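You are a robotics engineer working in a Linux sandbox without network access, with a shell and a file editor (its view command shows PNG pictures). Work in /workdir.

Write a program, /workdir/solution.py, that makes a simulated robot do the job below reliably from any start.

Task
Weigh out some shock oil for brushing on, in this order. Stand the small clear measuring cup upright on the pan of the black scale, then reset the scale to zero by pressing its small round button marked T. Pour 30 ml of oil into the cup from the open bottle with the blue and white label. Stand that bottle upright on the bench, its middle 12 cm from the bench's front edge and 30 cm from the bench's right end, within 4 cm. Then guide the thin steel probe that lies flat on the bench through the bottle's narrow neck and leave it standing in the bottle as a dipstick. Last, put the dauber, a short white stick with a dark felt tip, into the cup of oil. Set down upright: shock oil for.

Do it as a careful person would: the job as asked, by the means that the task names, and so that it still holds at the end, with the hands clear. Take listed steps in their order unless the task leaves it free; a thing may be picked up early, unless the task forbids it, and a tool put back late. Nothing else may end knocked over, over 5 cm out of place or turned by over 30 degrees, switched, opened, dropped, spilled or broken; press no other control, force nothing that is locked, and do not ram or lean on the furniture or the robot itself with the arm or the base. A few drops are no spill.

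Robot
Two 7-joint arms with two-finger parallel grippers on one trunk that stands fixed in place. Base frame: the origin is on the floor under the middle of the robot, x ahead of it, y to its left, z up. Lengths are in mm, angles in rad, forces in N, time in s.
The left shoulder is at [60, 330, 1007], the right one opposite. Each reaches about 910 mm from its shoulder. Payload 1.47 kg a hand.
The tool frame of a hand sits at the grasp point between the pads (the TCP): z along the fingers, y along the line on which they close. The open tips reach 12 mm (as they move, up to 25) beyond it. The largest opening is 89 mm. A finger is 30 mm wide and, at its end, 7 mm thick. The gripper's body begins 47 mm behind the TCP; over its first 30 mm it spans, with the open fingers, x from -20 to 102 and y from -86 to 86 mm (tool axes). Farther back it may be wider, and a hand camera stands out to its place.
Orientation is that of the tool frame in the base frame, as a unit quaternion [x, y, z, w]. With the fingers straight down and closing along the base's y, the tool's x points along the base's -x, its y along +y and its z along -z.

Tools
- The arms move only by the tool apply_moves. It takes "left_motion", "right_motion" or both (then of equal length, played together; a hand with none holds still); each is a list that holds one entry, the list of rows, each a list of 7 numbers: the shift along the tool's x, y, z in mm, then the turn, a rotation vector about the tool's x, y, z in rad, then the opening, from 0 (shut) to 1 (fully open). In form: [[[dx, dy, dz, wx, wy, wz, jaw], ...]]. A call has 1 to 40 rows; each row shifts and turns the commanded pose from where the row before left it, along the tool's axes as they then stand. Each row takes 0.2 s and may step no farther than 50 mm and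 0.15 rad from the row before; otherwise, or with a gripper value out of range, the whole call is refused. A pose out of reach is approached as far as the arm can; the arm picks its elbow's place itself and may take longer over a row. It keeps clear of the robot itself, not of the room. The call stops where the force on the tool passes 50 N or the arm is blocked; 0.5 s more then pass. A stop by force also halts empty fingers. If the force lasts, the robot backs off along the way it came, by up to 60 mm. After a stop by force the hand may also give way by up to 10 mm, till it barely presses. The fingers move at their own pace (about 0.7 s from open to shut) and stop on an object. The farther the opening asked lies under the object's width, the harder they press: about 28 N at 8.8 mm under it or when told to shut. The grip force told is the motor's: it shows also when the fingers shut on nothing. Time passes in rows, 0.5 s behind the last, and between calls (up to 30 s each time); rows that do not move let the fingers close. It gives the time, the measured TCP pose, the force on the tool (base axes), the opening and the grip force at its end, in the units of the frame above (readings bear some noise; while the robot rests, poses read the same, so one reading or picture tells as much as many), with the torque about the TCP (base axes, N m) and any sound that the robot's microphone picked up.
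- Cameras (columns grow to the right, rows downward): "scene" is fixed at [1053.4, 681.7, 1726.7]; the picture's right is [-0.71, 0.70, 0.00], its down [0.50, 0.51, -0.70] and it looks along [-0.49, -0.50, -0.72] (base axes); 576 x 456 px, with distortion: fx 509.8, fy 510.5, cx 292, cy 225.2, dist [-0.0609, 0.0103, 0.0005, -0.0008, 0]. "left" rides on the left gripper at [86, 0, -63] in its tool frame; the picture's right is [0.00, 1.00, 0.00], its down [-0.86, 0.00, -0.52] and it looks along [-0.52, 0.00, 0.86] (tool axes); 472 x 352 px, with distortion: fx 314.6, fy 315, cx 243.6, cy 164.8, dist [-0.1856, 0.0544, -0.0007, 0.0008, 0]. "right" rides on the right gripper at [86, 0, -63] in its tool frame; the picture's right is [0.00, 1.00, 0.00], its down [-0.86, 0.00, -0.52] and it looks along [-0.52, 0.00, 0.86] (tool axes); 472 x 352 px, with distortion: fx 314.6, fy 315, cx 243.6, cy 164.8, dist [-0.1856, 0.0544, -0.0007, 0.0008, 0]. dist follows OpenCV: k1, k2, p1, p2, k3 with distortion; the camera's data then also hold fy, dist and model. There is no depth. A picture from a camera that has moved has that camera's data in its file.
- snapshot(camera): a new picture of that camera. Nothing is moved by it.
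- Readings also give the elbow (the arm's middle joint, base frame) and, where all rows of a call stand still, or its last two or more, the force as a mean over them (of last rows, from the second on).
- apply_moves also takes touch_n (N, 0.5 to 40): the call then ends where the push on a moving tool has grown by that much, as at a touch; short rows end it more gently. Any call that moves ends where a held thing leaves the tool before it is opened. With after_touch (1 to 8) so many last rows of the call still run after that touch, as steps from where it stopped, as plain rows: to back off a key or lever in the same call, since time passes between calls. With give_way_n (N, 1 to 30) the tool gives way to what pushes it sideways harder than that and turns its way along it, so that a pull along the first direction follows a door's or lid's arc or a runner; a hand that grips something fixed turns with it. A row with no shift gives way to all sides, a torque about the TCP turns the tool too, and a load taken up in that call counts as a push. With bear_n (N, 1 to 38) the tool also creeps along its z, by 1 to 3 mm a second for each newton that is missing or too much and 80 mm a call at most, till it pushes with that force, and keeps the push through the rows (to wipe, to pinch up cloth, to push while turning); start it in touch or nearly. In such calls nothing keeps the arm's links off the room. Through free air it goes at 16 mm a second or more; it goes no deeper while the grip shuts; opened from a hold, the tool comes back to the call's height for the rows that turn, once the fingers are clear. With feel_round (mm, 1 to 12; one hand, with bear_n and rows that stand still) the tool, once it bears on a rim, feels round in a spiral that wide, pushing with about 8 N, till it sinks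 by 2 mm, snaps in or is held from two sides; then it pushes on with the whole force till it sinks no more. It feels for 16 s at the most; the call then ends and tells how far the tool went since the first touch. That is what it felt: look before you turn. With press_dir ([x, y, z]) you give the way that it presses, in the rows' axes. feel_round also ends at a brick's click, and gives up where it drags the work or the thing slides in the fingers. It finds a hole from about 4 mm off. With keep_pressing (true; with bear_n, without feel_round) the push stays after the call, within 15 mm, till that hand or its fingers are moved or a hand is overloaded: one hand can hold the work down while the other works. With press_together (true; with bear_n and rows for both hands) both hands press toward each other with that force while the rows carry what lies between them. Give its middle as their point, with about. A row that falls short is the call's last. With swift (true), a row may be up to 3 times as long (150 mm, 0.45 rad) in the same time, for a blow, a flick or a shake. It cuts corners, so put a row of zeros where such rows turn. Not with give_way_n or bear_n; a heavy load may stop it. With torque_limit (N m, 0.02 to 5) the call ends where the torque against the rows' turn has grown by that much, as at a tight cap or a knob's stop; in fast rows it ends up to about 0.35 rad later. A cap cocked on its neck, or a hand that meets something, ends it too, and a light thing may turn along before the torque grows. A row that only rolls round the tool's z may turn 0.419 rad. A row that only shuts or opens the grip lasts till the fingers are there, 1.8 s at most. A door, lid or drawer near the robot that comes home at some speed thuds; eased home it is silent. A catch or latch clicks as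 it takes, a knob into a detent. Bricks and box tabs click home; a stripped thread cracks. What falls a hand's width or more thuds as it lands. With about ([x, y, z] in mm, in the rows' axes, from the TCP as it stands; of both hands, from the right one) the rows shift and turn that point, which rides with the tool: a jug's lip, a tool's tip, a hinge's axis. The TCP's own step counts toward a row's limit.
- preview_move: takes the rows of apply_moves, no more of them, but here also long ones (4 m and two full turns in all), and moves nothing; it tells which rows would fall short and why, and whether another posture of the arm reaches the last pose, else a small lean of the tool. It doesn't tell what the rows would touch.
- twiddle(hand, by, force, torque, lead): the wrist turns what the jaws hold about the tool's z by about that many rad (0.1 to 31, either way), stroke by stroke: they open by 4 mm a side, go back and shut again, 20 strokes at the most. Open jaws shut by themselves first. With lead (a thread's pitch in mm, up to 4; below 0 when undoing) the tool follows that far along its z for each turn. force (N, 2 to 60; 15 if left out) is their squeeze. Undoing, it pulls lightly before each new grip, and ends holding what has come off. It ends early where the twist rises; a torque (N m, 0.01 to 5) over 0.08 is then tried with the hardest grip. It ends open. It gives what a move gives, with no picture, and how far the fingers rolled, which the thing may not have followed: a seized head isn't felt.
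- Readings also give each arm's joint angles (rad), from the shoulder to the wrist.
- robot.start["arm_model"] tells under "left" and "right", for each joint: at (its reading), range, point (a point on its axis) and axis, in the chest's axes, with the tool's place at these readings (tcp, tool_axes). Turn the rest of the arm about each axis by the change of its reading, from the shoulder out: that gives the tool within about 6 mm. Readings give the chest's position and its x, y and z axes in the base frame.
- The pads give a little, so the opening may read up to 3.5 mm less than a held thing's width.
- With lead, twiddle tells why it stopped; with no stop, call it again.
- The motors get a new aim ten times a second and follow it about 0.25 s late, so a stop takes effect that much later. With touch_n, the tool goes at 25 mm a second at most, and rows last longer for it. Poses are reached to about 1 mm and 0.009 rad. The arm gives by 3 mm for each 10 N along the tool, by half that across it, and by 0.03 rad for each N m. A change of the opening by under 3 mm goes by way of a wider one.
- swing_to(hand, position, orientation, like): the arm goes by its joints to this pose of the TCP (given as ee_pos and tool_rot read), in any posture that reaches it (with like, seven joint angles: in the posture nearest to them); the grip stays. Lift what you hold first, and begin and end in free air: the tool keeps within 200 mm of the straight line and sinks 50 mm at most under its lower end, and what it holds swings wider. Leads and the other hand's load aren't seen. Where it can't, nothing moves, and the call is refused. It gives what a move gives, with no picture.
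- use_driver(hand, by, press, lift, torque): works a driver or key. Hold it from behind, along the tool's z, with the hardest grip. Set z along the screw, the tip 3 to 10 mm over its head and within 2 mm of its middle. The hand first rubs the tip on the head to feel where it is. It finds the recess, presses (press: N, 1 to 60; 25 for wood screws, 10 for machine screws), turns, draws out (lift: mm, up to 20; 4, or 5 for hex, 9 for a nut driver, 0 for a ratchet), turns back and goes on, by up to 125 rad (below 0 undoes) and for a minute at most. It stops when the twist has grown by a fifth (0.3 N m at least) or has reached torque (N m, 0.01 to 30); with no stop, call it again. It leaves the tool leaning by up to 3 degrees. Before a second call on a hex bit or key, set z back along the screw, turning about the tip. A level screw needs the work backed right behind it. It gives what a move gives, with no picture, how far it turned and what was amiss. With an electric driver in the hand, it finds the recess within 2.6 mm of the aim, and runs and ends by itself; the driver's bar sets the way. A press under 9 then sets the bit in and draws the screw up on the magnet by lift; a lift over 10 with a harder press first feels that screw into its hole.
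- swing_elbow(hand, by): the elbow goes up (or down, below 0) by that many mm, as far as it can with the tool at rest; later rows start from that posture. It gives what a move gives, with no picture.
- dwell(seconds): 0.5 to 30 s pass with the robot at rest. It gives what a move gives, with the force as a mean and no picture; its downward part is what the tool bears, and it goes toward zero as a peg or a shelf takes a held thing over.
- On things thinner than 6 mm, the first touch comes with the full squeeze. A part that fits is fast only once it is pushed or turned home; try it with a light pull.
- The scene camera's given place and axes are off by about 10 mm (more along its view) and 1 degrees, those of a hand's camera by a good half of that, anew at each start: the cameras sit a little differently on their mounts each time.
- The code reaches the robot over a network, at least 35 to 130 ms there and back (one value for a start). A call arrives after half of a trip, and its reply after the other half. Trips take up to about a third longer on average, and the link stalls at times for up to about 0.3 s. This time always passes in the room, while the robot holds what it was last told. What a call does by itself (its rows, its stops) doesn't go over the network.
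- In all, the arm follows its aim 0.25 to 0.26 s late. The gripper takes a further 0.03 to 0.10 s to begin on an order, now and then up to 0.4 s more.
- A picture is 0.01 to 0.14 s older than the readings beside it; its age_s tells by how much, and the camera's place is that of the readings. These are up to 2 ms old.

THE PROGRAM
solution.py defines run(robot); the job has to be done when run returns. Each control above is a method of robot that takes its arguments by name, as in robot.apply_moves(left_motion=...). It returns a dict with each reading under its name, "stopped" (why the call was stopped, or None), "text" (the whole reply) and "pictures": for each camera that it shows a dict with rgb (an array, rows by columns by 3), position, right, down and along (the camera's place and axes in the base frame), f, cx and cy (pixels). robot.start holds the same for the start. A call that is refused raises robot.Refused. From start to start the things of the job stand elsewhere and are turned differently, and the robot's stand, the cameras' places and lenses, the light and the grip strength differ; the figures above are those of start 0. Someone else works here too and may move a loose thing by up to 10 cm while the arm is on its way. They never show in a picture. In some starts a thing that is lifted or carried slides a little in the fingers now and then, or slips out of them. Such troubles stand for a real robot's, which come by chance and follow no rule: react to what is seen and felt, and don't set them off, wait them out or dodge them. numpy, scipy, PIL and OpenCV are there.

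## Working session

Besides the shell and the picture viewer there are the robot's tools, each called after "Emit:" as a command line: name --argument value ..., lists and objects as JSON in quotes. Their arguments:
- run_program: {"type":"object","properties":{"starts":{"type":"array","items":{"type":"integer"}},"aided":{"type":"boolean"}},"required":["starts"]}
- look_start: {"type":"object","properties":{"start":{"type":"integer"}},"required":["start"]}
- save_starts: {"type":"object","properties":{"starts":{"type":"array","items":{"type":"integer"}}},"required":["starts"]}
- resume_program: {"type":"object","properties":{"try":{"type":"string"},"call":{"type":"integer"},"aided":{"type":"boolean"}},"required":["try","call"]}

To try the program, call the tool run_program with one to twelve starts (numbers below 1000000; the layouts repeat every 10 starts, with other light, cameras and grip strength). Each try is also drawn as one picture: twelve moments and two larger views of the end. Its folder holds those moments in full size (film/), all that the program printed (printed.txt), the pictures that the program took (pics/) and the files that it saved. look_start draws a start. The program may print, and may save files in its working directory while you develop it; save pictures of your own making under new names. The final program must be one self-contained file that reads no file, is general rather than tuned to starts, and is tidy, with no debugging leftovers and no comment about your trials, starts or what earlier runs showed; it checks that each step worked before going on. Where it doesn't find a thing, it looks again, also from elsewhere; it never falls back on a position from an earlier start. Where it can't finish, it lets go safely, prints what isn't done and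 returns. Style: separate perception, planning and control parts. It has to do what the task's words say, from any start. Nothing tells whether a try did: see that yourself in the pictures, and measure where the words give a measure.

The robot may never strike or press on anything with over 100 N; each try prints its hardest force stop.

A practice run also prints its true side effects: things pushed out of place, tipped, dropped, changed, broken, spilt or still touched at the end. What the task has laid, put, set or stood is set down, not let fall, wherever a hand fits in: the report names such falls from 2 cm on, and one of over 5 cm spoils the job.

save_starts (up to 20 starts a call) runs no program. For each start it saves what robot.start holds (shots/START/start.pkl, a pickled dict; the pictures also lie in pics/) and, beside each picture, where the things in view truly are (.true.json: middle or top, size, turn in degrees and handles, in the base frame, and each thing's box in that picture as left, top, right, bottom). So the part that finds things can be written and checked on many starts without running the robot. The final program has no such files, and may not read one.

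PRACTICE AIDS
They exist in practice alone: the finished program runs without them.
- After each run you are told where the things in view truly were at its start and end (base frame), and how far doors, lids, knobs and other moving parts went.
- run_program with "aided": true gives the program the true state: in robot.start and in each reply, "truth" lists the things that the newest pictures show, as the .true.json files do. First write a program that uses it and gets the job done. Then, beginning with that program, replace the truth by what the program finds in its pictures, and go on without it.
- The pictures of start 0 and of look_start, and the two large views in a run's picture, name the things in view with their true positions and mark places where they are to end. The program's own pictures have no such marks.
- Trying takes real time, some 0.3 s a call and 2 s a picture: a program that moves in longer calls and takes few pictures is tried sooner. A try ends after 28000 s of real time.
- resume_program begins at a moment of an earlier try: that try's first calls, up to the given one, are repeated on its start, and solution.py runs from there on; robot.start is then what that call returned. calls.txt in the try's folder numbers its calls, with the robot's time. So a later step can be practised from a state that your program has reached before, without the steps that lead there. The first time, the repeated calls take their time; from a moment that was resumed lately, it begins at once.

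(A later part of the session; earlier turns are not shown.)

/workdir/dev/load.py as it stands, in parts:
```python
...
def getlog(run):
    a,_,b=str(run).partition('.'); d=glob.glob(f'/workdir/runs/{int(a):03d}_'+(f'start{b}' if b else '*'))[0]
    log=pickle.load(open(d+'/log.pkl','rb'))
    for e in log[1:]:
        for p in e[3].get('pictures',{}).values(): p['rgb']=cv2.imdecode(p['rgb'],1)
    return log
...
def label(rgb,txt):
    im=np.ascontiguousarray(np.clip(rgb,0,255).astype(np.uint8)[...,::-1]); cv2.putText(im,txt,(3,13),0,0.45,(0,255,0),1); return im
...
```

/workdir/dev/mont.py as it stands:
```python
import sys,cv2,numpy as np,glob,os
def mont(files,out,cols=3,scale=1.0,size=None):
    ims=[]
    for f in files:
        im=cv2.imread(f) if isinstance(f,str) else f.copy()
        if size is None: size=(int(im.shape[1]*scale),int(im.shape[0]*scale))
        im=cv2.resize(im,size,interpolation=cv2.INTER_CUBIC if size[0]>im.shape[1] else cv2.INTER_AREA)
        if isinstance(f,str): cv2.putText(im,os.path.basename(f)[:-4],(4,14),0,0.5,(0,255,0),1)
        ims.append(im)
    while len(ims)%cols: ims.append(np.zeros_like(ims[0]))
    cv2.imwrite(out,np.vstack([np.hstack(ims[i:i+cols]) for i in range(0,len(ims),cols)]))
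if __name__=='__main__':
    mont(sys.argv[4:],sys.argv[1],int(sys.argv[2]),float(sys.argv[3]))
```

```bash
cd /workdir/dev; cat src/30_plan.py src/32_steps.py
```

```text
# ======================================================================================
# Planning: the arms and the room
# ======================================================================================

class Chain:
    """Kinematics of one arm, from the model that the robot hands out."""

    EASE = np.array([0, 0, 0.4, 0, 0.15, 0, 0.01])  # pull of each joint towards zero
    MARGIN = np.array([0.4] * 6 + [0.14])           # liked distance from each joint's ends

    def __init__(self, model, chest):
        self.points = carry(chest, model["point"])
        self.axes = unit(np.array(model["axis"]) @ chest[:3, :3].T)
        self.at = np.array(model["at"])
        self.low, self.high = np.array(model["range"]).T
        self.tool = chest @ make_pose(model["tcp"], np.array(model["tool_axes"]).T)
        self.shoulder = self.points[0]

    def forward(self, joints):
        """The tool's pose, and a point on and the direction of each joint's axis."""
        rotation, shift = np.eye(3), np.zeros(3)
        points, axes = np.empty((7, 3)), np.empty((7, 3))
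        for i, change in enumerate(joints - self.at):
            points[i], axes[i] = rotation @ self.points[i] + shift, rotation @ self.axes[i]
            rotation = rotation @ turn(self.axes[i] * change)
            shift = points[i] - rotation @ self.points[i]
        return make_pose(shift, rotation) @ self.tool, points, axes

    def solve(self, pose, joints, rounds=10, easing=0):
        """Joint angles for `pose` by the least motion from `joints`, as the arm finds them, or None."""
        for i in range(rounds + easing):
            tool, points, axes = self.forward(joints)
            error = np.r_[(pose[:3, 3] - tool[:3, 3]) / 300, cv2.Rodrigues(pose[:3, :3] @ tool[:3, :3].T)[0].ravel()]
            size = np.linalg.norm(error)
            if size < 3e-3 and i >= easing:
                return joints
            jacobian = np.vstack([np.cross(axes, tool[:3, 3] - points).T / 300, axes.T])
            inverse = jacobian.T @ np.linalg.inv(jacobian @ jacobian.T + (1e-4 + 0.05 * size) * np.eye(6))
            step = inverse @ error
            if i < easing:
                step += self.easing_step(joints, np.linalg.svd(jacobian)[2][-1])
            joints = np.clip(joints + step / max(1.0, 2 * np.abs(step).max()), self.low, self.high)
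        return None

    def easing_step(self, joints, free):
        """A step along `free`, which leaves the tool in place, to less twist and away from the joints' ends."""
        excess = joints - np.clip(joints, self.low + self.MARGIN, self.high - self.MARGIN)
        pull, stiffness = self.EASE * joints + 20 * excess, self.EASE + 20 * (excess != 0)
        return free * np.clip(-0.6 * (free @ pull) / (free ** 2 @ stiffness + 0.05), -0.25, 0.25)

    def easy_postures(self, pose):
        """Joint angles for `pose` with the elbow up and the wrist little twisted: none, one, or one each way round."""
        seed = np.array([0, 0.2, 0, 1.8, 0, 0, 0])
        seed[0] = bearing(pose[:3, 3] - 150 * pose[:3, 2] - self.shoulder) * np.sign(self.axes[0][2])
        for joint, angles in ((5, np.linspace(-1.2, 1.6, 5)), (6, np.linspace(-2.8, 2.8, 7))):
            tries = [np.where(np.arange(7) == joint, angle, seed) for angle in angles]
            column = 2 if joint == 5 else 0
            seed = max(tries, key=lambda joints: self.forward(joints)[0][:3, column] @ pose[:3, column])
        seeds = [seed] + [seed * [1, 1, 1, 1, 1, 1, -1]] * int(abs(seed[6]) > 2.7)
        postures = [self.solve(pose, seed, easing=16) for seed in seeds]
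        return [joints for joints in postures if joints is not None]

    def slack(self, joints):
        """1 if the arm is well away from its joints' ends and from full stretch, down to 0 if it is there."""
        ends = np.minimum(joints - self.low, self.high - joints) / self.MARGIN
        return min(1.0, ends.min(), (joints[3] - 0.5) / 0.5)

    @staticmethod
    def is_folded(joints):
        """True if the wrist bends the hand's camera nearer to the forearm than a swing allows."""
        return -joints[5] * np.cos(joints[6]) > 0.9

    def balls(self, joints):
        """Forearm and wrist as balls (x, y, z, radius) in the base frame."""
        _, points, axes = self.forward(joints)
        forearm = np.linspace(points[3], points[5], 6)
        wrist = points[5] + np.outer([-55, 0, 55], axes[5])
        return np.vstack([np.c_[forearm, np.full(6, 60)], np.c_[wrist, np.full(3, 50)]])


def box_distance(local, half):
    beyond = np.abs(local) - half
    return np.linalg.norm(np.maximum(beyond, 0), axis=1) + np.minimum(beyond.max(axis=1), 0)


class Room:
    """What is known of the bench and the things on it."""

    def __init__(self, scale):
        self.scale = scale
        self.bench = None  # frame at the front right corner of the bench top: x inwards, y to the left
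        self.things = {}  # Thing -> pose, for the things that no hand holds
        self.clutter = BOTTLE.height  # height kept free everywhere; lowered once the things are found

    @property
    def top(self):
        return self.scale[2, 3] - SCALE_HEIGHT

    def work_area(self, step):
        """A grid on the part of the bench top where the things may be."""
        return level_grid(self.scale, np.arange(-50.0, 306, step), np.arange(-490.0, 680, step)) - SCALE_HEIGHT * UP

    def by_scale(self, points):
        return (points - self.scale[:3, 3]) @ self.scale[:3, :3]

    def on_scale(self, points):
        return np.all(np.abs(self.by_scale(points) - SCALE_MIDDLE)[..., :2] < SCALE_HALF[:2], axis=-1)

    def grounded(self, points):
        """The points, put down on the scale or on the bench."""
        return points * [1, 1, 0] + (self.top + SCALE_HEIGHT * self.on_scale(points))[..., None] * UP

    def distance(self, points, skip, clutter):
        """Distance of each point from the nearest obstacle."""
        local = self.by_scale(points)
        above = points[:, 2] - self.top - clutter
        if self.bench is not None:
            in_front = (self.bench[:3, 3] - points) @ self.bench[:3, 0] - 10
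            above = np.where(in_front > 0, np.hypot(in_front, np.maximum(above, 0)), above)
        spans = [above, box_distance(local - SCALE_MIDDLE, SCALE_HALF),
                 box_distance(local - [1000 + CROWDED_FROM, 0, 0], [1000, 2000, 140])]
        spans += [thing.distance(pose, points) for thing, pose in self.things.items() if thing not in skip]
        return np.min(spans, axis=0)


class Cloud:
    """An obstacle made of balls."""

    def __init__(self, balls):
        self.radii, self.tree = np.append(balls[:, 3], 0), cKDTree(balls[:, :3])

    def distance(self, points):
        spans, nearest = self.tree.query(points, k=4, distance_upper_bound=200)
        return (spans - self.radii[nearest]).min(axis=1)


@dataclass
class Load:
    thing: Thing
    grip: "Grip"
    pose: np.ndarray    # of the thing in the tool frame
    origin: np.ndarray  # the pose that it was taken from

    def tool_pose(self, pose):
        """Where the tool must be for the thing to be at `pose`."""
        return pose @ np.linalg.inv(self.pose)

    def stays_upright(self):
        return self.thing in (CUP, BOTTLE) and is_upright(self.origin)

    def slide(self):
        """How far the thing has slid from where the pads took it."""
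        return np.linalg.norm(carry(self.pose, self.grip.height * UP) - self.grip.pad)


@dataclass
class Way:
    """Straight moves through `corners`, as simulated."""
    corners: list
    first_joints: np.ndarray
    joints: np.ndarray
    clearance: float
    slack: float
    pour: "Pour" = None  # if the way is that of a pour

    @property
    def merit(self):
        return min(self.clearance, 20) / 20 + self.slack


@dataclass(frozen=True)
class Mover:
    """Checks the moves of one arm while the other one rests."""
    chain: Chain
    room: Room
    other: Cloud
    gap: float
    load: Load
    clutter: float
    skip: tuple = ()  # things that the hand may come close to
    into: tuple = ()  # things that only the load may come close to

    def but(self, **changes):
        return replace(self, **changes)

    def balls(self, pose, joints):
        """Hand, arm and load as balls in the base frame."""
        hand = hand_balls(round(self.gap))
        balls = [np.c_[carry(pose, hand[:, :3]), hand[:, 3]]]
        if joints is not None:
            balls.append(self.chain.balls(joints))
        if self.load is not None:
            balls.append(np.pad(carry(pose @ self.load.pose, self.load.thing.skin()), ((0, 0), (0, 1))))
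        return np.vstack(balls)

    def clearance(self, pose, joints):
        """Least distance from the room and, less a margin, from the other arm."""
        balls = self.balls(pose, joints)
        own = len(balls) - (len(self.load.thing.skin()) if self.load else 0)
        sparse = np.vstack([balls[::7], balls[balls[:, 3] > 20]])
        spans = [self.room.distance(balls[:own, :3], self.skip, self.clutter) - balls[:own, 3],
                 self.other.distance(sparse[:, :3]) - sparse[:, 3] - 20]
        if self.load:
            spans.append(self.room.distance(balls[own:, :3], self.skip + self.into, self.clutter))
        return np.concatenate(spans).min()

    def follow(self, joints, start, corners, least=-np.inf):
        """The way through `corners`, or None if the arm cannot keep to it with `least` clearance."""
        first_joints, clearance, slack = joints, np.inf, np.inf
        for before, goal in zip([start] + corners, corners):
            for pose in steps_between(before, goal, 20, 0.09):
                previous, joints = joints, self.chain.solve(pose, joints)
                if joints is None or np.abs(joints - previous).max() > 0.4:
                    return None
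                clearance = min(clearance, self.clearance(pose, joints))
                slack = min(slack, self.chain.slack(joints))
                if clearance < least:
                    return None
        return Way(corners, first_joints, joints, clearance, slack)

    def easy_ways(self, corners, least):
        """The clear ways through `corners` that begin at the first one in an easy posture."""
        if self.clearance(corners[0], None) < least:
            return []
        ways = [self.follow(joints, corners[0], corners, least) for joints in self.chain.easy_postures(corners[0])]
        return [way for way in ways if way and way.slack > 0.25]

    def route(self, joints, start, goal):
        """The lowest clear way to `goal`, or None."""
        wanted = min(22, self.clearance(start, joints) - 1.5, max(self.clearance(goal, None) - 1.5, 3))
        ends = np.array([start[2, 3], goal[2, 3]])
        lifts = [(0, 0)] + [ends.max() + rise - ends for rise in (0, 30, 60, 100, 150)] + [(80, 0), (0, 80)]
        for lift in lifts:
            corners = [shifted(pose, rise * UP) for pose, rise in zip((start, goal), lift) if rise > 1] + [goal]
            way = self.follow(joints, start, corners, wanted)
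            if way and way.slack > min(0.2, self.chain.slack(joints) - 0.05):
                return way
        return None

    def swept(self, joints, corners):
        """Balls that fill the space which arm, hand and load take at `corners`."""
        balls = []
        for pose in corners:
            posture = self.chain.solve(pose, joints, rounds=30)
            joints = joints if posture is None else posture
            balls.append(self.balls(pose, joints))
        return np.vstack(balls)

    def can_swing(self, joints, goal_joints):
        """True if the move by the joints stays clear of everything and within what the robot allows."""
        between = np.linspace(joints, goal_joints, 16)
        poses = [self.chain.forward(angles)[0] for angles in between]
        path = np.array(poses)[:, :3, 3]
        bulge = cKDTree(np.linspace(path[0], path[-1], 50)).query(path)[0].max()
        sag = path[[0, -1], 2].min() - path[:, 2].min()
        return (bulge < 180 and sag < 40 and not any(map(Chain.is_folded, between))
                and all(clearance > 45 for clearance in map(self.clearance, poses, between)))

    def glide(self, rise, descent):
        """The tool's way in a swing between the ends of two ways, as straight moves, or None."""
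        count = int(np.abs(descent.joints - rise.joints).max() / 0.15) + 2
        corners = [self.chain.forward(joints)[0] for joints in np.linspace(rise.joints, descent.joints, count)[1:-1]]
        return self.follow(rise.joints, rise.corners[-1], corners + descent.corners, least=30)

    def ways_out(self, joints, pose):
        """Straight ways from `pose` to places in free air where a swing can begin or end, the shortest first."""
        home = -heading(bearing(pose[:3, 3] - self.chain.shoulder))
        least = min(20, self.clearance(pose, joints) - 1.5)
        changes = itertools.product((200, 270), (0, 110), (0, 0.4, -0.4, 0.8))
        for height, back, dip in sorted(changes, key=lambda change: np.abs(change) @ [1, 0.8, 150]):
            out = shifted(pose, max(20, self.room.top + height - pose[2, 3]) * UP + back * home)
            way = self.follow(joints, pose, [out @ make_pose(np.zeros(3), turn([0, -dip, 0]))], least)
            if way and way.slack > min(0.2, self.chain.slack(joints) - 0.05) and not Chain.is_folded(way.joints):
                yield way

    def sees(self, eye, targets):
        """True if neither the other arm nor a thing is between `eye` and the targets."""
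        lines = np.linspace(eye[None], targets + 30 * unit(eye - targets), 30).reshape(-1, 3)
        spans = [thing.distance(pose, lines) for thing, pose in self.room.things.items() if thing not in self.skip]
        return np.min(spans + [self.other.distance(lines) - 4]) > 2


# ======================================================================================
# Planning: travel, looks, grasps, set-downs and the pour
# ======================================================================================

@dataclass
class Swing:
    """A move by the joints."""
    pose: np.ndarray
    joints: np.ndarray


def plan_travel(mover, joints, start, way, may_swing=True):
    """Ways and swings that bring the arm to the beginning of `way`, able to go along it, or None."""
    goal = way.corners[0]

    def leads_on(approach):
        onward = approach and mover.follow(approach.joints, approach.corners[-1], way.corners)
        return onward and onward.slack > 0.2

    def detours(*counts):
        for count in counts:
            yield from itertools.product(itertools.islice(mover.ways_out(joints, start), count),
                                         itertools.islice(mover.ways_out(way.first_joints, goal), count))

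    direct = mover.route(joints, start, goal)
    straight = [direct] if leads_on(direct) else None
    if mover.load and mover.load.stays_upright() or straight and np.abs(direct.joints - way.first_joints).max() < 0.45:
        return straight
    for rise, descent in detours(1, 4, 16) if may_swing else ():
        if mover.can_swing(rise.joints, descent.joints):
            return [rise, Swing(descent.corners[0], descent.joints), replace(way, corners=[goal])]
    for rise, descent in () if straight else detours(3):
        if leads_on(glide := mover.glide(rise, descent)):
            return [rise, glide, replace(way, corners=[goal])]
    return straight


@dataclass(frozen=True)
class Look:
    """A wish for a picture. Angles are degrees; the yaw counts from the arm's own direction."""
    yaw: float
    pitch: float
    distance: float
    roll: float = 0.0
    spot: tuple = (0.0, -0.15)  # where the target is to show: tangents to the right and down


def plan_looks(mover, camera, target, wish, spread):
    """Places from which `camera` sees the points `target + spread`, the nearest to `wish` first."""
    outward = bearing(target - mover.chain.shoulder)
    changes = itertools.product((0, -15, 15, -30, 30, -50, 50), (0, 12, -10, 25), (0, 35, 70, 120))
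    for yaw, pitch, farther in sorted(changes, key=lambda change: np.abs(change) @ [1, 1.1, 0.45]):
        axes = tool_axes(outward + np.radians(wish.yaw + yaw), *np.radians([wish.pitch + pitch, wish.roll]))
        sight = carry(camera, (wish.distance + farther) * unit([*wish.spot, 1]))
        pose = make_pose(target - axes @ sight, axes)
        if mover.sees(carry(pose, camera[:3, 3]), target + spread):
            yield from mover.easy_ways([pose], least=22)


@dataclass(frozen=True)
class Grip:
    """How a thing is taken."""
    height: float       # on the thing's axis
    pad: tuple          # the point of the tool frame that is put there
    pitches: tuple      # degrees by which the fingers point towards the thing's foot, the best first
    gap: float          # for the approach
    opening: float      # asked for while holding
    width: float        # that the fingers read while holding
    release: float      # opening that sets the thing free
    short: float = 0.0  # the hand stops this much too high and feels for the bench from there
    lean: float = 0.0   # the thing is set down leaning away from the hand, which keeps the wrist high


STANDING_GRIPS = {
    CUP: Grip(47, (0, 0, 0), (65, 75, 55, 85), 76, 42, 47.5, 70),
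    BOTTLE: Grip(46, (0, 0, 0), (27, 35, 45), 80, 20, 34.7, 70),
    DAUBER: Grip(60, (-7, 0, 18.5), (68, 58, 78, 48), 50, 0, 10.5, 30),
}
LYING_GRIPS = {
    CUP: Grip(40, (0, 0, 12), (35, 45), 76, 41, 46, 70),
    DAUBER: Grip(60, (-9, 0, 19), (0,), 36, 0, 10.5, 30, short=5, lean=0.24),
    PROBE: Grip(122, (0, 0, 22), (0,), 34, 0, 6.7, 30, short=5),
}
LIFT = 45.0  # how far a thing is raised before it is carried off


def grip_for(thing, pose):
    return (STANDING_GRIPS if is_upright(pose) else LYING_GRIPS)[thing]


def best_first(rated):
    return [choice for _, choice in sorted(rated, key=rating_of)]


def approach_start(grasp, room):
    """Where the hand waits, above all things, before it goes down to `grasp`."""
    dip = min(np.pi / 2, np.arcsin(-np.clip(grasp[2, 2], -1, 1)) + np.radians(25))
    rise = room.top + BOTTLE.height + 50 - grasp[2, 3]
    return shifted(grasp, max(rise, 50) * (UP - heading(bearing(grasp[:3, 2])) / np.tan(dip)))


def grasp_pose(thing, pose, yaw, degrees):
    """For a standing thing `yaw` is that of the hand; for a lying one it tells how far askew the hand is."""
    axes = tool_axes(0, np.radians(degrees))
    axes = turn(yaw * UP) @ (axes if is_upright(pose) else pose[:3, :3] @ axes)
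    grip = grip_for(thing, pose)
    return make_pose(carry(pose, grip.height * UP) - axes @ grip.pad, axes)


def plan_grasps(mover, thing, plan_onward):
    """Clear ways down to grasps, the best first, from which the arm can go on as `plan_onward` wants."""
    pose = mover.room.things[thing]
    grip = grip_for(thing, pose)
    reaching = mover.but(gap=grip.gap, clutter=0, skip=(thing,))
    if is_upright(pose):
        outward = bearing(pose[:3, 3] - mover.chain.shoulder)
        yaws = [(outward + aside, 0.15 * aside ** 2) for aside in np.radians(np.arange(-105, 106, 15))]
    else:
        yaws = [(askew, 2 * abs(askew)) for askew in np.radians([0, -4, 4, -8, 8])]
    rated = []
    for rank, pitch in enumerate(grip.pitches):
        held = centred(np.linalg.inv(grasp_pose(thing, pose, yaws[0][0], pitch)) @ pose)
        loaded = mover.but(gap=grip.width, load=Load(thing, grip, held, pose), skip=(thing,))
        onward = plan_onward(loaded)[:6]
        for yaw, against in yaws if onward else ():
            grasp = shifted(grasp_pose(thing, pose, yaw, pitch), grip.short * UP)
            for way in reaching.easy_ways([approach_start(grasp, mover.room), grasp], least=4):
                cost = 0.12 * rank + against + 0.2 * abs(way.joints[2]) - way.merit - onward[0].slack
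                rated.append((cost, (way, loaded, onward)))
    for way, loaded, onward in best_first(rated):
        lifted = shifted(way.corners[-1], LIFT * UP)
        lift = loaded.follow(way.joints, way.corners[-1], [lifted])
        if lift and any(plan_travel(loaded, lift.joints, lifted, each) for each in onward):
            yield way


def centred(pose):
    """A thing's pose in the tool frame once the pads have closed on it: its axis lies midway between them."""
    axis = unit(pose[:3, 2] * [1, 0, 1])
    return make_pose(pose[:3, 3] * [1, 0, 1], np.column_stack([np.cross([0, 1, 0], axis), [0, 1, 0], axis]))


def upright(load, foot, yaw):
    """Tool pose that holds the load upright on `foot`, with the hand turned to `yaw`."""
    pose = load.tool_pose(np.eye(4))
    pose = make_pose(np.zeros(3), turn(-load.grip.lean * pose[:3, 1])) @ pose
    return make_pose(foot, turn((yaw - tool_yaw(pose)) * UP)) @ pose


def plan_set_downs(mover, foot, hover, into=()):
    """Clear ways on which the load goes down by `hover` to `foot` and the hand withdraws, the best first."""
    outward = bearing(foot - mover.chain.shoulder)
    level_hand = abs(mover.load.pose[2, 2]) < 0.25
    favoured = -1.3 * np.sign(mover.chain.shoulder[1]) if level_hand else 0  # a level hand comes from the side
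    below = mover.but(load=None, gap=mover.load.grip.release, clutter=0, skip=mover.skip + into)
    rated = []
    for aside in np.radians(np.arange(-90, 91, 15)):
        goal = upright(mover.load, foot, outward + aside)
        for way in below.easy_ways([shifted(goal, hover * UP), goal, withdrawn(goal, mover.room)], least=4):
            rated.append((0.3 * (aside - favoured) ** 2 - way.merit, way))
    return best_first(rated)


def withdrawn(pose, room):
    """Where the open hand goes when it has let go at `pose`."""
    return shifted(pose, -60 * pose[:3, 2]) if pose[2, 2] > -0.2 else approach_start(pose, room)


def plan_presses(mover, button):
    """Clear ways on which the shut fingers come straight down to just above `button`, the best first."""
    outward = bearing(button - mover.chain.shoulder)
    rated = []
    for aside in np.radians(np.arange(-60, 61, 15)):
        close = make_pose(button + (finger_reach(0) + 5) * UP, tool_axes(outward + aside, np.pi / 2))
        for way in mover.but(gap=0, clutter=0).easy_ways([shifted(close, 70 * UP), close], least=4):
            rated.append((0.15 * aside ** 2 - way.merit, way))
    return best_first(rated)


@dataclass(frozen=True)
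class Pour:
    """The bottle tilts towards `azimuth`, from an upright pose with the hand turned to `yaw`."""
    azimuth: float
    yaw: float

    STEEPEST = 104.0  # degrees of tilt

    def pose(self, load, cup, degrees):
        """Tool pose that holds the bottle's lip over the cup."""
        tilt, forward = np.radians(degrees), heading(self.azimuth)
        above = np.interp(degrees, (0, 20, 40, 55, 70, 85, 100), (92, 80, 62, 40, 22, 15, 11))
        short = np.interp(degrees, (0, 20, 40, 55, 70, 100), (58, 42, 26, 14, 9, 6))
        lip = cup[:3, 3] + (CUP.height + above) * UP - short * forward
        standing = upright(load, -BOTTLE.height * UP - BOTTLE.radius(BOTTLE.height) * forward, self.yaw)
        return make_pose(lip, turn(tilt * np.cross(UP, forward))) @ standing

    def sweep(self, load, cup, first=0.0, last=STEEPEST, step=8.0):
        count = int(np.ceil(abs(last - first) / step)) + 1
        return [self.pose(load, cup, degrees) for degrees in np.linspace(first, last, count)]


def plan_pours(mover):
    """Clear ways through a whole pour, the best first."""
    cup = mover.room.things[CUP]
    outward = bearing(cup[:3, 3] - mover.chain.shoulder)
    inward = -np.sign(mover.chain.shoulder[1])
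    rated = []
    for aside, across in itertools.product(np.radians([-20, -5, 10, 25, 40, 55]), np.radians([30, 45, 60, 75])):
        pour = Pour(outward + inward * (aside + across), outward + inward * aside)
        for way in mover.but(into=(CUP,), clutter=10).easy_ways(pour.sweep(mover.load, cup), least=10):
            rated.append((0.2 * (aside - 0.5) ** 2 + 0.4 * (across - 0.9) ** 2 - way.merit, replace(way, pour=pour)))
    return best_first(rated)
```

```bash
cd /workdir/dev; cat calls.py load.py show.py; python calls.py 15.12 85 118; ls ../runs/015_start12
```

```text
from load import *
import sys
lo,hi=int(sys.argv[2]),int(sys.argv[3]); t=0
for i,(n,st,k,r,info) in enumerate(getlog(sys.argv[1])):
    if lo<=i<hi:
        if n=='snapshot': print(i,'snap',k['camera'],st[-30:],[(t['name'][-6:],t['centre'],t.get('tilt')) for t in r.get('truth',[]) if t['name'] in ('measuring cup','shock oil bottle','felt dauber','steel probe')])
        elif 't' in r: print(i,round(r['t'],1),n[:5],st[-40:],*[f"| {np.round(r[h+'_ee_pos'],1)} g{r[h+'_finger_gap']:.1f} F{np.round(r[h+'_wrist_force'],1)}" for h in HANDS],(r.get('stopped') or '')[:80],r.get('heard') or '')
import glob,pickle,json,time,os
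for _f in sorted(glob.glob('/workdir/dev/src/*.py')): exec(compile(open(_f).read(),_f,'exec'))
from mont import mont
np.set_printoptions(precision=2,suppress=True,linewidth=200)
rad=np.radians
def start(s): return pickle.load(open(f'/workdir/shots/{s}/start.pkl','rb'))
def truth0(s):
    th={}
    for c in ('scene','left','right'):
        for t in json.load(open(f'/workdir/shots/{s}/pics/000_{c}.true.json'))['things']: th[t['name']]=t
    return th
def truth_room(s):
    th=truth0(s%10)
    r=Room(); b=th['bench front']['top']; r.bench=make_pose([b[0]-125,b[1]-600,860])
    r.scale=make_pose(np.array(th['kitchen scale pan']['top'])-PAN)
    for T,n in ((CUP,'measuring cup'),(BOTTLE,'shock oil bottle'),(DAUBER,'felt dauber')): r.things[T]=make_pose([*th[n]['centre'][:2],860])
    r.things[PROBE]=make_pose(np.array(th['steel probe']['centre'])+[75,0,-0.5],turn([0,-np.pi/2,0]))
    return r
def getlog(run):
    a,_,b=str(run).partition('.'); d=glob.glob(f'/workdir/runs/{int(a):03d}_'+(f'start{b}' if b else '*'))[0]
    log=pickle.load(open(d+'/log.pkl','rb'))
    for e in log[1:]:
        for p in e[3].get('pictures',{}).values(): p['rgb']=cv2.imdecode(p['rgb'],1)
    return log
def shots(run,has=''):
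    for i,(n,st,k,r,info) in enumerate(getlog(run)):
        if n=='snapshot' and has in st:
            c=k['camera']; yield i,st,c,r['pictures'][c],info,{t['name']:t for t in r.get('truth',[])}
def label(rgb,txt):
    im=np.ascontiguousarray(np.clip(rgb,0,255).astype(np.uint8)[...,::-1]); cv2.putText(im,txt,(3,13),0,0.45,(0,255,0),1); return im
TH={t.name:t for t in (CUP,BOTTLE,DAUBER,PROBE)}
NAMES={CUP:'measuring cup',BOTTLE:'shock oil bottle',DAUBER:'felt dauber',PROBE:'steel probe'}
def rebuild(log,i):
    """state after call i; room as at the last snapshot"""
    class R: start=log[0][3]
    w=Job(R); info=None
    for e in log[1:i+1]:
        if e[0]!='snapshot': w.readings.update(e[3])
        elif e[4]: info=e[4]
    w.room=Room(info['scale']); w.room.clutter=20; w.room.things={TH[n]:p for n,p in info['things'].items()}
    w.room.bench=info['bench']
    for a in w.arms:
        a.aim=a.pose; a.mount=info['mount'][a.side]; a.opening=a.gap
        if a.side in info['load']: n,p,o=info['load'][a.side]; a.load=Load(TH[n],grip_for(TH[n],o),p,o)
    return w
def yp(p): return (round(np.degrees(tool_yaw(p))),round(np.degrees(np.arcsin(-p[2,2]))))
from load import *
import sys
run=sys.argv[1]; has=sys.argv[2]; sl=slice(*[int(a) if a else None for a in sys.argv[3].split(':')]) if len(sys.argv)>3 else slice(None)
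ims=[label(p['rgb'],f'{i} {c} {st[-40:]}') for i,st,c,p,info,T in shots(run,has)][sl]
cols=int(sys.argv[4]) if len(sys.argv)>4 else 4
mont(ims,'../tmp/m.png',cols,size=(1760//cols,int(1760//cols*352/472)))
85 180.4 apply reset_scale/move | [ 422.5  380.  1120.1] g70.3 F[ 0.6 -0.3  0.3] | [582.1 -54.2 980.7] g0.0 F[-0.3 -0.4  0. ]  
86 182.3 apply set_scale/look_at_scale/look/travel/move | [ 422.5  380.1 1120.1] g70.3 F[-0.5  0.6  0.4] | [ 583.5  -55.  1058.7] g88.9 F[0.1 0.  0.8]  
87 185.6 swing et_scale/look_at_scale/look/travel/swing | [ 422.5  380.  1120.1] g70.3 F[ 0.2  0.3 -0.4] | [ 522.8  -64.3 1061. ] g88.9 F[ 0.2  0.2 -0.2]  
88 187.4 apply set_scale/look_at_scale/look/travel/move | [ 422.4  380.1 1120.1] g70.3 F[-0.1  0.5  0.5] | [522.6 -64.2 948.3] g88.9 F[ 0.1 -0.1 -0.2]  
89 snap right _scale/look_at_scale/look/view [('ng cup', [687.0, 2.0, 903.0], 0), ('bottle', [783.0, 186.0, 909.0], 0), (' probe', [626.0, -320.0, 863.0], 89), ('dauber', [724.0, 343.0, 895.0], 0)]
90 189.9 apply park/travel/move | [ 422.5  380.  1120.1] g70.3 F[ 0.9 -0.2 -0.7] | [ 521.6  -64.6 1061.6] g88.9 F[ 0.7 -0.6 -0.3]  
91 192.6 swing park/travel/swing | [ 422.4  380.  1120.1] g70.3 F[0.1 0.2 0.1] | [ 420. -380. 1141.] g88.9 F[ 0.4 -0.3  0.1]  
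92 193.7 apply park/travel/move | [ 422.4  380.  1120.1] g70.3 F[-0.5 -0.3 -0.6] | [ 420.6 -381.  1120.3] g88.9 F[ 0.2  0.1 -0.8]  
93 215.9 apply pour_oil/pick/travel/move | [ 708.1  201.8 1005.8] g80.4 F[ 0.5  0.7 -0.1] | [ 420.5 -381.2 1120.4] g88.9 F[-0.9  0.8 -0.3]  
94 snap left pour_oil/pick/reach_for/view [('ng cup', [687.0, 2.0, 903.0], 0), ('bottle', [783.0, 186.0, 909.0], 0), (' probe', [626.0, -320.0, 863.0], 89), ('dauber', [724.0, 343.0, 895.0], 0)]
95 217.8 apply pour_oil/pick/reach_for/move | [746.6 192.  950.1] g80.4 F[ 0.6  0.2 -0.1] | [ 420.6 -381.  1120.4] g88.9 F[-0.9 -0.1 -0.4]  
96 snap left pour_oil/pick/reach_for/view [('ng cup', [687.0, 2.0, 903.0], 0), ('bottle', [783.0, 186.0, 909.0], 0), (' probe', [626.0, -320.0, 863.0], 89), ('dauber', [724.0, 343.0, 895.0], 0)]
97 221.2 apply pour_oil/pick/reach_for/move | [783.3 185.  907.2] g80.4 F[-0.9 -0.1 -0.2] | [ 420.6 -381.  1120.4] g88.9 F[ 0.7 -0.3  0. ]  
98 snap left pour_oil/pick/reach_for/view [('ng cup', [687.0, 2.0, 903.0], 0), ('bottle', [783.0, 186.0, 909.0], 0), (' probe', [626.0, -320.0, 863.0], 89), ('dauber', [724.0, 343.0, 895.0], 0)]
99 222.6 apply pour_oil/pick/reach_for/move | [783.2 185.1 907.3] g80.4 F[ 0.2 -0.5  0.2] | [ 420.6 -381.  1120.4] g88.9 F[-0.2  1.  -0.2]  
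100 223.7 apply pour_oil/pick/set_opening | [783.2 185.1 907.4] g35.4 F[-0.5  1.   0.3] | [ 420.6 -381.  1120.4] g88.9 F[-0.2 -1.4 -0.8]  
101 225.5 apply pour_oil/pick/move | [783.1 185.3 951.4] g35.4 F[-0.5 -0.3 -0.4] | [ 420.6 -381.  1120.4] g88.9 F[-0.2 -0.1  0.4]  
102 snap left pour_oil/pick/view [('ng cup', [687.0, 2.0, 903.0], 0), ('bottle', [783.0, 185.0, 953.0], 0), (' probe', [626.0, -320.0, 863.0], 89), ('dauber', [724.0, 343.0, 895.0], 0)]
103 234.3 apply pour_oil/bring/travel/move | [676.6  67.3 970.2] g19.7 F[ 0.1 -0.2  0.5] | [ 420.6 -381.  1120.4] g88.9 F[ 0.   0.3 -0.2] stopped in row 9 (left hand): the held thing left the tool; the commanded pose i 
104 235.5 apply wind_up/free_hands/set_opening | [676.7  67.3 970.2] g79.3 F[0.7 0.5 1.1] | [ 420.6 -381.  1120.4] g88.9 F[0.2 0.4 0.2]  
105 237.2 apply wind_up/free_hands/rise/move | [ 676.4   67.4 1008. ] g79.3 F[ 0.5 -0.5  0.1] | [ 420.6 -381.  1120.4] g88.9 F[0.2 0.  0.3]  
106 240.3 apply wind_up/park/travel/move | [ 677.    66.3 1059.6] g79.3 F[-0.4  0.4 -0.1] | [ 420.6 -381.  1120.4] g88.9 F[-0.8 -0.6  0.3]  
107 242.8 swing wind_up/park/travel/swing | [ 419.6  380.1 1140.1] g79.3 F[ 0.4 -1.  -0.5] | [ 420.6 -381.  1120.3] g88.9 F[ 0.2 -0.1  0. ]  
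108 244.0 apply wind_up/park/travel/move | [ 419.4  379.5 1120.2] g79.3 F[-0.3  0.5 -0.4] | [ 420.6 -381.  1120.4] g88.9 F[ 0.   0.4 -1.1]  
109 245.3 apply survey/look/travel/move | [ 419.8  379.9 1139.2] g88.8 F[ 0.2 -0.6  0. ] | [ 420.6 -381.  1120.4] g88.9 F[-0.7  0.3 -0.9]  
110 248.1 swing survey/look/travel/swing | [ 478.1  405.  1060.4] g88.8 F[ 0.2  0.3 -0.6] | [ 420.6 -381.  1120.4] g88.9 F[ 0.1  0.6 -0.4]  
111 249.3 apply survey/look/travel/move | [ 478.2  406.9 1026.2] g88.8 F[-0.3  0.9 -0.4] | [ 420.6 -380.9 1120.4] g88.9 F[ 0.3 -1.5  0.7]  
112 snap left survey/look/view [('ng cup', [687.0, 2.0, 903.0], 0), ('bottle', [601.0, 219.0, 878.0], 90), (' probe', [626.0, -320.0, 863.0], 89), ('dauber', [724.0, 343.0, 895.0], 0)]
113 251.5 apply survey/look/travel/move | [ 477.7  264.4 1026.9] g88.8 F[ 0.8  0.4 -0.7] | [ 420.6 -381.  1120.4] g88.9 F[-0.2  0.8 -0.1]  
114 snap left survey/look/view [('ng cup', [687.0, 2.0, 903.0], 0), ('bottle', [601.0, 219.0, 878.0], 90), (' probe', [626.0, -320.0, 863.0], 89), ('dauber', [724.0, 343.0, 895.0], 0)]
115 253.9 apply survey/look/travel/move | [ 477.7  264.5 1026.8] g88.8 F[ 0.3  0.6 -0.3] | [ 420.4 -381.  1140. ] g88.9 F[-0.2 -0.3  0.4]  
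116 256.9 swing survey/look/travel/swing | [ 477.8  264.4 1026.8] g88.8 F[ 0.7  0.  -0.5] | [ 434.  -328.  1060.8] g88.9 F[ 0.8 -0.1  0.1]  
117 258.1 apply survey/look/travel/move | [ 477.7  264.5 1026.8] g88.8 F[ 0.1 -0.4  0.4] | [ 433.7 -328.4 1024.2] g88.9 F[ 0.  -0.1  0.1]  
calls.txt
film.png
log.pkl
notes.pkl
printed.txt
solution.py
```

```bash
cd /workdir/dev; python - <<'E'
from load import *
log=getlog('15.12')
for i in (100,101,103,104): print(i,log[i][3]['text'][:1500],'\n')
print([ (t['name'],t) for t in log[112][3]['truth'] if 'bottle' in t['name']])
ims=[label(log[i][3]['pictures']['left']['rgb'],str(i)) for i in (98,102,112,114)]
mont(ims,'../tmp/m.png',2,size=(708,528))
E
sed -n 100,106p ../runs/015_start12/calls.txt | cut -c1-400
```

```text
100 t: 223.7
left_ee_pos: [783.2, 185.1, 907.4]
left_tool_rot: [0.849, -0.086, 0.519, 0.052]
left_wrist_force: [-0.5, 1.0, 0.3]
left_mean force: [-0.22, -0.02, 0.1]
left_moment: [-0.01, 0.0, 0.01]
left_finger_gap: 35.4
left_gripper_force: 27.8
left_joint angles: [0.452, 0.749, -0.408, 1.827, -0.339, -0.541, 0.513]
left_elbow: [277.5, 243.1, 1192.6]
right_ee_pos: [420.6, -381.0, 1120.4]
right_tool_rot: [0.96, 0.0, 0.28, 0.001]
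right_wrist_force: [-0.2, -1.4, -0.8]
right_mean force: [-0.24, 0.05, 0.12]
right_moment: [0.01, -0.01, -0.02]
right_finger_gap: 88.9
right_gripper_force: 0.0
right_joint angles: [-0.126, -0.827, -0.047, 2.494, 0.068, 0.915, -0.194]
right_elbow: [-121.8, -310.1, 1243.1]
left joints allow a turn about the tool's z of: [5.585, -5.585]
chest position: [-0.0, 0.1, 1007.0]
chest axes: [[1.0, 0.0, 0.0], [0.0, 1.0, 0.0], [0.0, 0.0, 1.0]] 

101 t: 225.5
left_ee_pos: [783.1, 185.3, 951.4]
left_tool_rot: [0.849, -0.086, 0.518, 0.052]
left_wrist_force: [-0.5, -0.3, -0.4]
left_moment: [0.01, 0.0, -0.01]
left_finger_gap: 35.4
left_gripper_force: 28.3
left_joint angles: [0.421, 0.639, -0.37, 1.838, -0.401, -0.452, 0.522]
left_elbow: [263.7, 260.2, 1212.9]
right_ee_pos: [420.6, -381.0, 1120.4]
right_tool_rot: [0.96, 0.0, 0.28, 0.001]
right_wrist_force: [-0.2, -0.1, 0.4]
right_moment: [0.01, -0.03, -0.04]
right_finger_gap: 88.9
right_gripper_force: 0.1
right_joint angles: [-0.126, -0.827, -0.047, 2.494, 0.068, 0.915, -0.194]
right_elbow: [-121.8, -310.1, 1243.1]
left joints allow a turn about the tool's z of: [5.934, -5.934]
chest position: [-0.0, 0.1, 1007.0]
chest axes: [[1.0, 0.0, 0.0], [0.0, 1.0, 0.0], [0.0, 0.0, 1.0]] 

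103 t: 234.3
left_ee_pos: [676.6, 67.3, 970.2]
left_tool_rot: [0.807, -0.275, 0.494, 0.169]
left_wrist_force: [0.1, -0.2, 0.5]
left_moment: [0.01, -0.01, -0.02]
left_finger_gap: 19.7
left_gripper_force: 0.0
left_joint angles: [0.276, 0.471, -0.126, 1.99, -0.927, -0.597, 0.651]
left_elbow: [235.1, 286.3, 1244.1]
right_ee_pos: [420.6, -381.0, 1120.4]
right_tool_rot: [0.96, 0.0, 0.28, 0.001]
right_wrist_force: [0.0, 0.3, -0.2]
right_moment: [0.0, -0.03, 0.0]
right_finger_gap: 88.9
right_gripper_force: 0.1
right_joint angles: [-0.126, -0.827, -0.047, 2.494, 0.068, 0.915, -0.194]
right_elbow: [-121.8, -310.1, 1243.1]
left joints allow a turn about the tool's z of: [5.585, -5.934]
chest position: [-0.0, 0.1, 1007.0]
chest axes: [[1.0, 0.0, 0.0], [0.0, 1.0, 0.0], [0.0, 0.0, 1.0]]
stopped in row 9 (left hand): the held thing left the tool; the commanded pose is now the measured one 

104 t: 235.5
left_ee_pos: [676.7, 67.3, 970.2]
left_tool_rot: [0.807, -0.276, 0.494, 0.17]
left_wrist_force: [0.7, 0.5, 1.1]
left_mean force: [-0.06, -0.21, -0.25]
left_moment: [0.01, -0.02, 0.01]
left_finger_gap: 79.3
left_gripper_force: 0.1
left_joint angles: [0.276, 0.471, -0.126, 1.99, -0.927, -0.597, 0.651]
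left_elbow: [235.1, 286.3, 1244.1]
right_ee_pos: [420.6, -381.0, 1120.4]
right_tool_rot: [0.96, 0.0, 0.28, 0.001]
right_wrist_force: [0.2, 0.4, 0.2]
right_mean force: [-0.04, -0.04, 0.04]
right_moment: [0.02, -0.03, 0.0]
right_finger_gap: 88.9
right_gripper_force: 0.1
right_joint angles: [-0.126, -0.827, -0.047, 2.494, 0.068, 0.915, -0.194]
right_elbow: [-121.8, -310.1, 1243.1]
left joints allow a turn about the tool's z of: [5.585, -5.934]
chest position: [-0.0, 0.1, 1007.0]
chest axes: [[1.0, 0.0, 0.0], [0.0, 1.0, 0.0], [0.0, 0.0, 1.0]] 

[('shock oil bottle', {'name': 'shock oil bottle', 'centre': [601.0, 219.0, 878.0], 'size': [36.0, 36.0, 98.0], 'yaw': 109.0, 'tilt': 90, 'foot_top_z': [854.0, 902.0]}), ('oil bottle cap', {'name': 'oil bottle cap', 'centre': [820.0, 330.0, 867.0], 'size': [25.0, 25.0, 14.0], 'yaw': -90.0, 'tilt': 0, 'foot_top_z': [860.0, 874.0]})]
100 223.7 s apply_moves
101 225.5 s apply_moves
102 225.6 s snapshot
103 234.3 s apply_moves
104 235.5 s apply_moves
105 237.2 s apply_moves
106 240.3 s apply_moves
```

View /workdir/tmp/m.png

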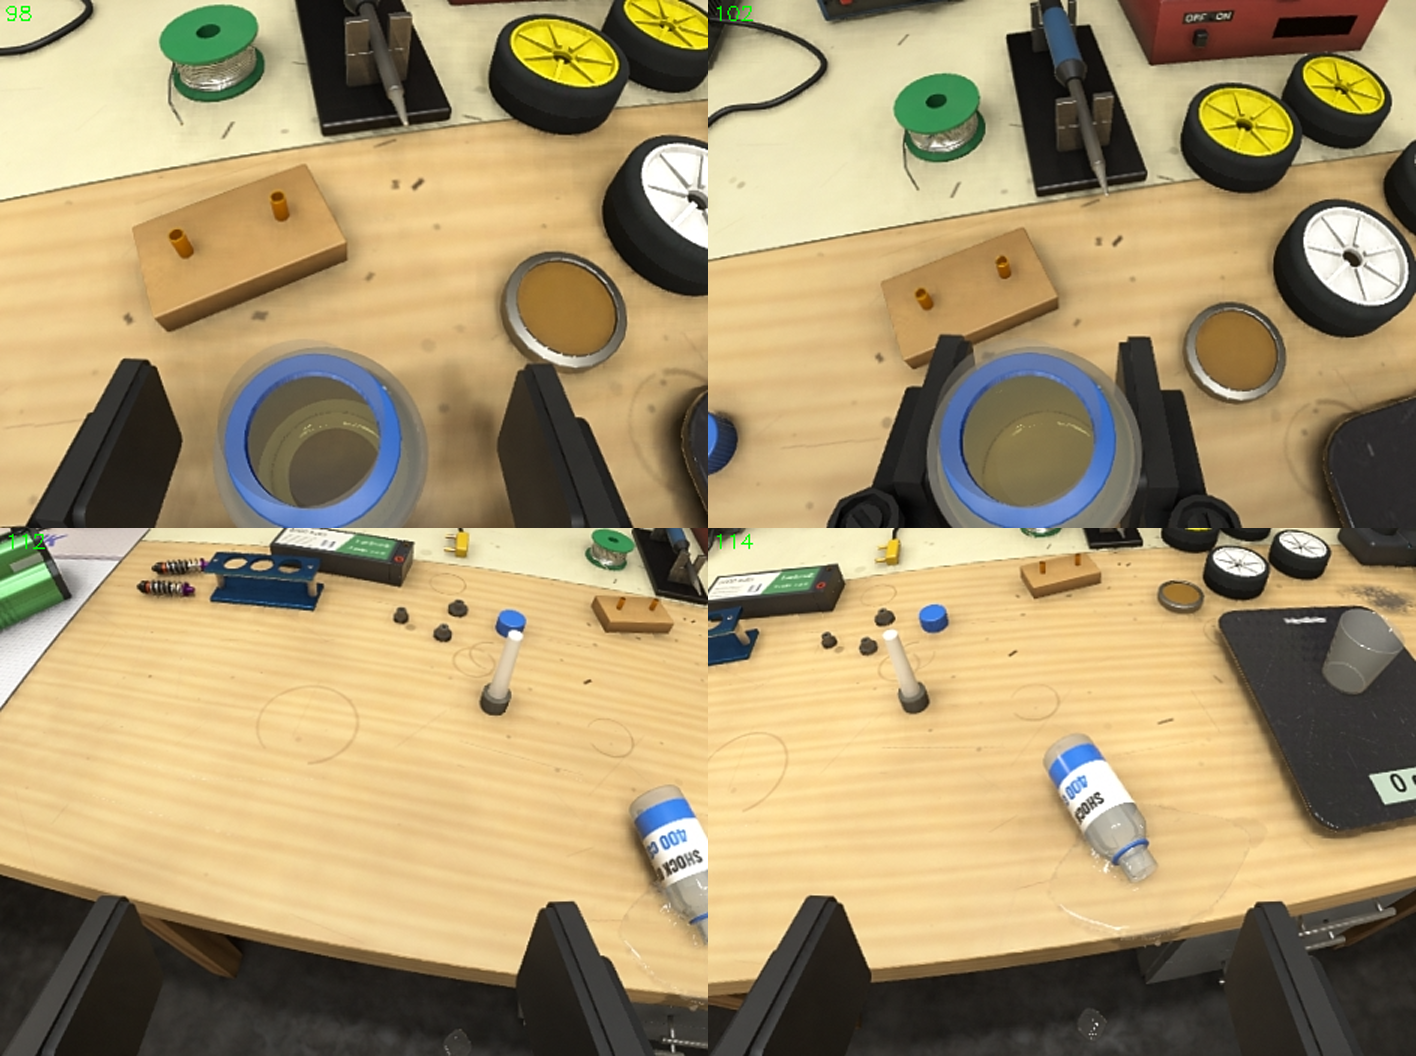

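```bash
cd /workdir; cat > solution.py <<'E'
def run(robot):
    for k in range(4):
        r = robot.snapshot(camera="scene" if k else "left")
        print(r.get("t"), [(t["name"], t["centre"], t["tilt"]) for t in r["truth"] if "bottle" in t["name"] or "cup" in t["name"]])
        robot.dwell(seconds=0.5)
E
```

```text
(no output)
```

Emit:
resume_program --try "015_start12" --call 103 --aided true

```text
start 12: the program ran to its end; ended at 235 s after 8 calls; force stops 0; side effects: none; picture: runs/016_start12/film.png
truly, at the start (base frame, mm): measuring cup middle [662.0, 175.0, 885.0], turned 145.0 degrees; kitchen scale pan top [688.0, 0.0, 878.0], turned -90.0 degrees; kitchen scale tare button middle [584.0, -55.0, 879.0], slid to -0.0 (shut 0.0, open 2.0); shock oil bottle middle [783.0, 186.0, 909.0], turned 147.0 degrees; bench front top [655.0, 100.0, 860.0], turned -90.0 degrees; steel probe middle [626.0, -320.0, 863.0], turned -90.0 degrees; shock oil top [783.0, 186.0, 864.0], turned 147.0 degrees; felt dauber middle [724.0, 343.0, 895.0], turned -67.0 degrees
truly, at the end (base frame, mm): kitchen scale pan top [688.0, 0.0, 878.0], turned -90.0 degrees; kitchen scale tare button middle [584.0, -55.0, 879.0], slid to -0.0 (shut 0.0, open 2.0); shock oil bottle middle [783.0, 186.0, 909.0], turned 147.0 degrees; bench front top [655.0, 100.0, 860.0], turned -90.0 degrees; steel probe middle [626.0, -320.0, 863.0], turned -90.0 degrees; felt dauber middle [724.0, 343.0, 895.0], turned -67.0 degrees; transmitter switch middle [872.0, -161.0, 1000.0], slid to 0.0 (shut 0.0, open 8.0); steering wheel of the transmitter middle [861.0, -218.0, 1016.0], turned to -0.0 degrees (shut 0.0, open 35.0); radio transmitter middle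 [900.0, -197.0, 976.0], turned -90.0 degrees; kitchen scale middle [670.0, 0.0, 869.0], turned -90.0 degrees; throttle trigger middle [900.0, -217.0, 964.0], slid to -0.0 (shut 0.0, open 12.0); spare wheel middle [876.0, -53.0, 873.0], turned -50.0 degrees; spare wheel middle [845.0, 35.0, 873.0], turned -90.0 degrees; sponge middle [820.0, -253.0, 876.0]; battery hatch middle [898.0, -226.0, 887.0], turned to -0.0 degrees (shut 0.0, open 150.0); tin of tyre dressing middle [820.0, 100.0, 864.0], turned -90.0 degrees
truly, parts that move: kitchen scale tare button slides from 0 (shut) to 2 (open) mm: -0 at the start, -0 to 1.4 on the way, -0 at the end; steering wheel of the transmitter turns from 0 (shut) to 35 (open) degrees: -0 at the start, -0 to -0 on the way, -0 at the end; throttle trigger slides from 0 (shut) to 12 (open) mm: -0 at the start, -0 to -0 on the way, -0 at the end; battery hatch turns from 0 (shut) to 150 (open) degrees: -0 at the start, -0 to -0 on the way, -0 at the end; transmitter switch slides from 0 (shut) to 8 (open) mm: 0 at the start, 0 to 0 on the way, 0 at the end
None [('measuring cup', [662.0, 175.0, 885.0], 0), ('shock oil bottle', [783.0, 186.0, 909.0], 0)]
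None [('measuring cup', [662.0, 175.0, 885.0], 0), ('shock oil bottle', [783.0, 186.0, 909.0], 0)]
None [('measuring cup', [662.0, 175.0, 885.0], 0), ('shock oil bottle', [783.0, 186.0, 909.0], 0)]
None [('measuring cup', [662.0, 175.0, 885.0], 0), ('shock oil bottle', [783.0, 186.0, 909.0], 0)]
```

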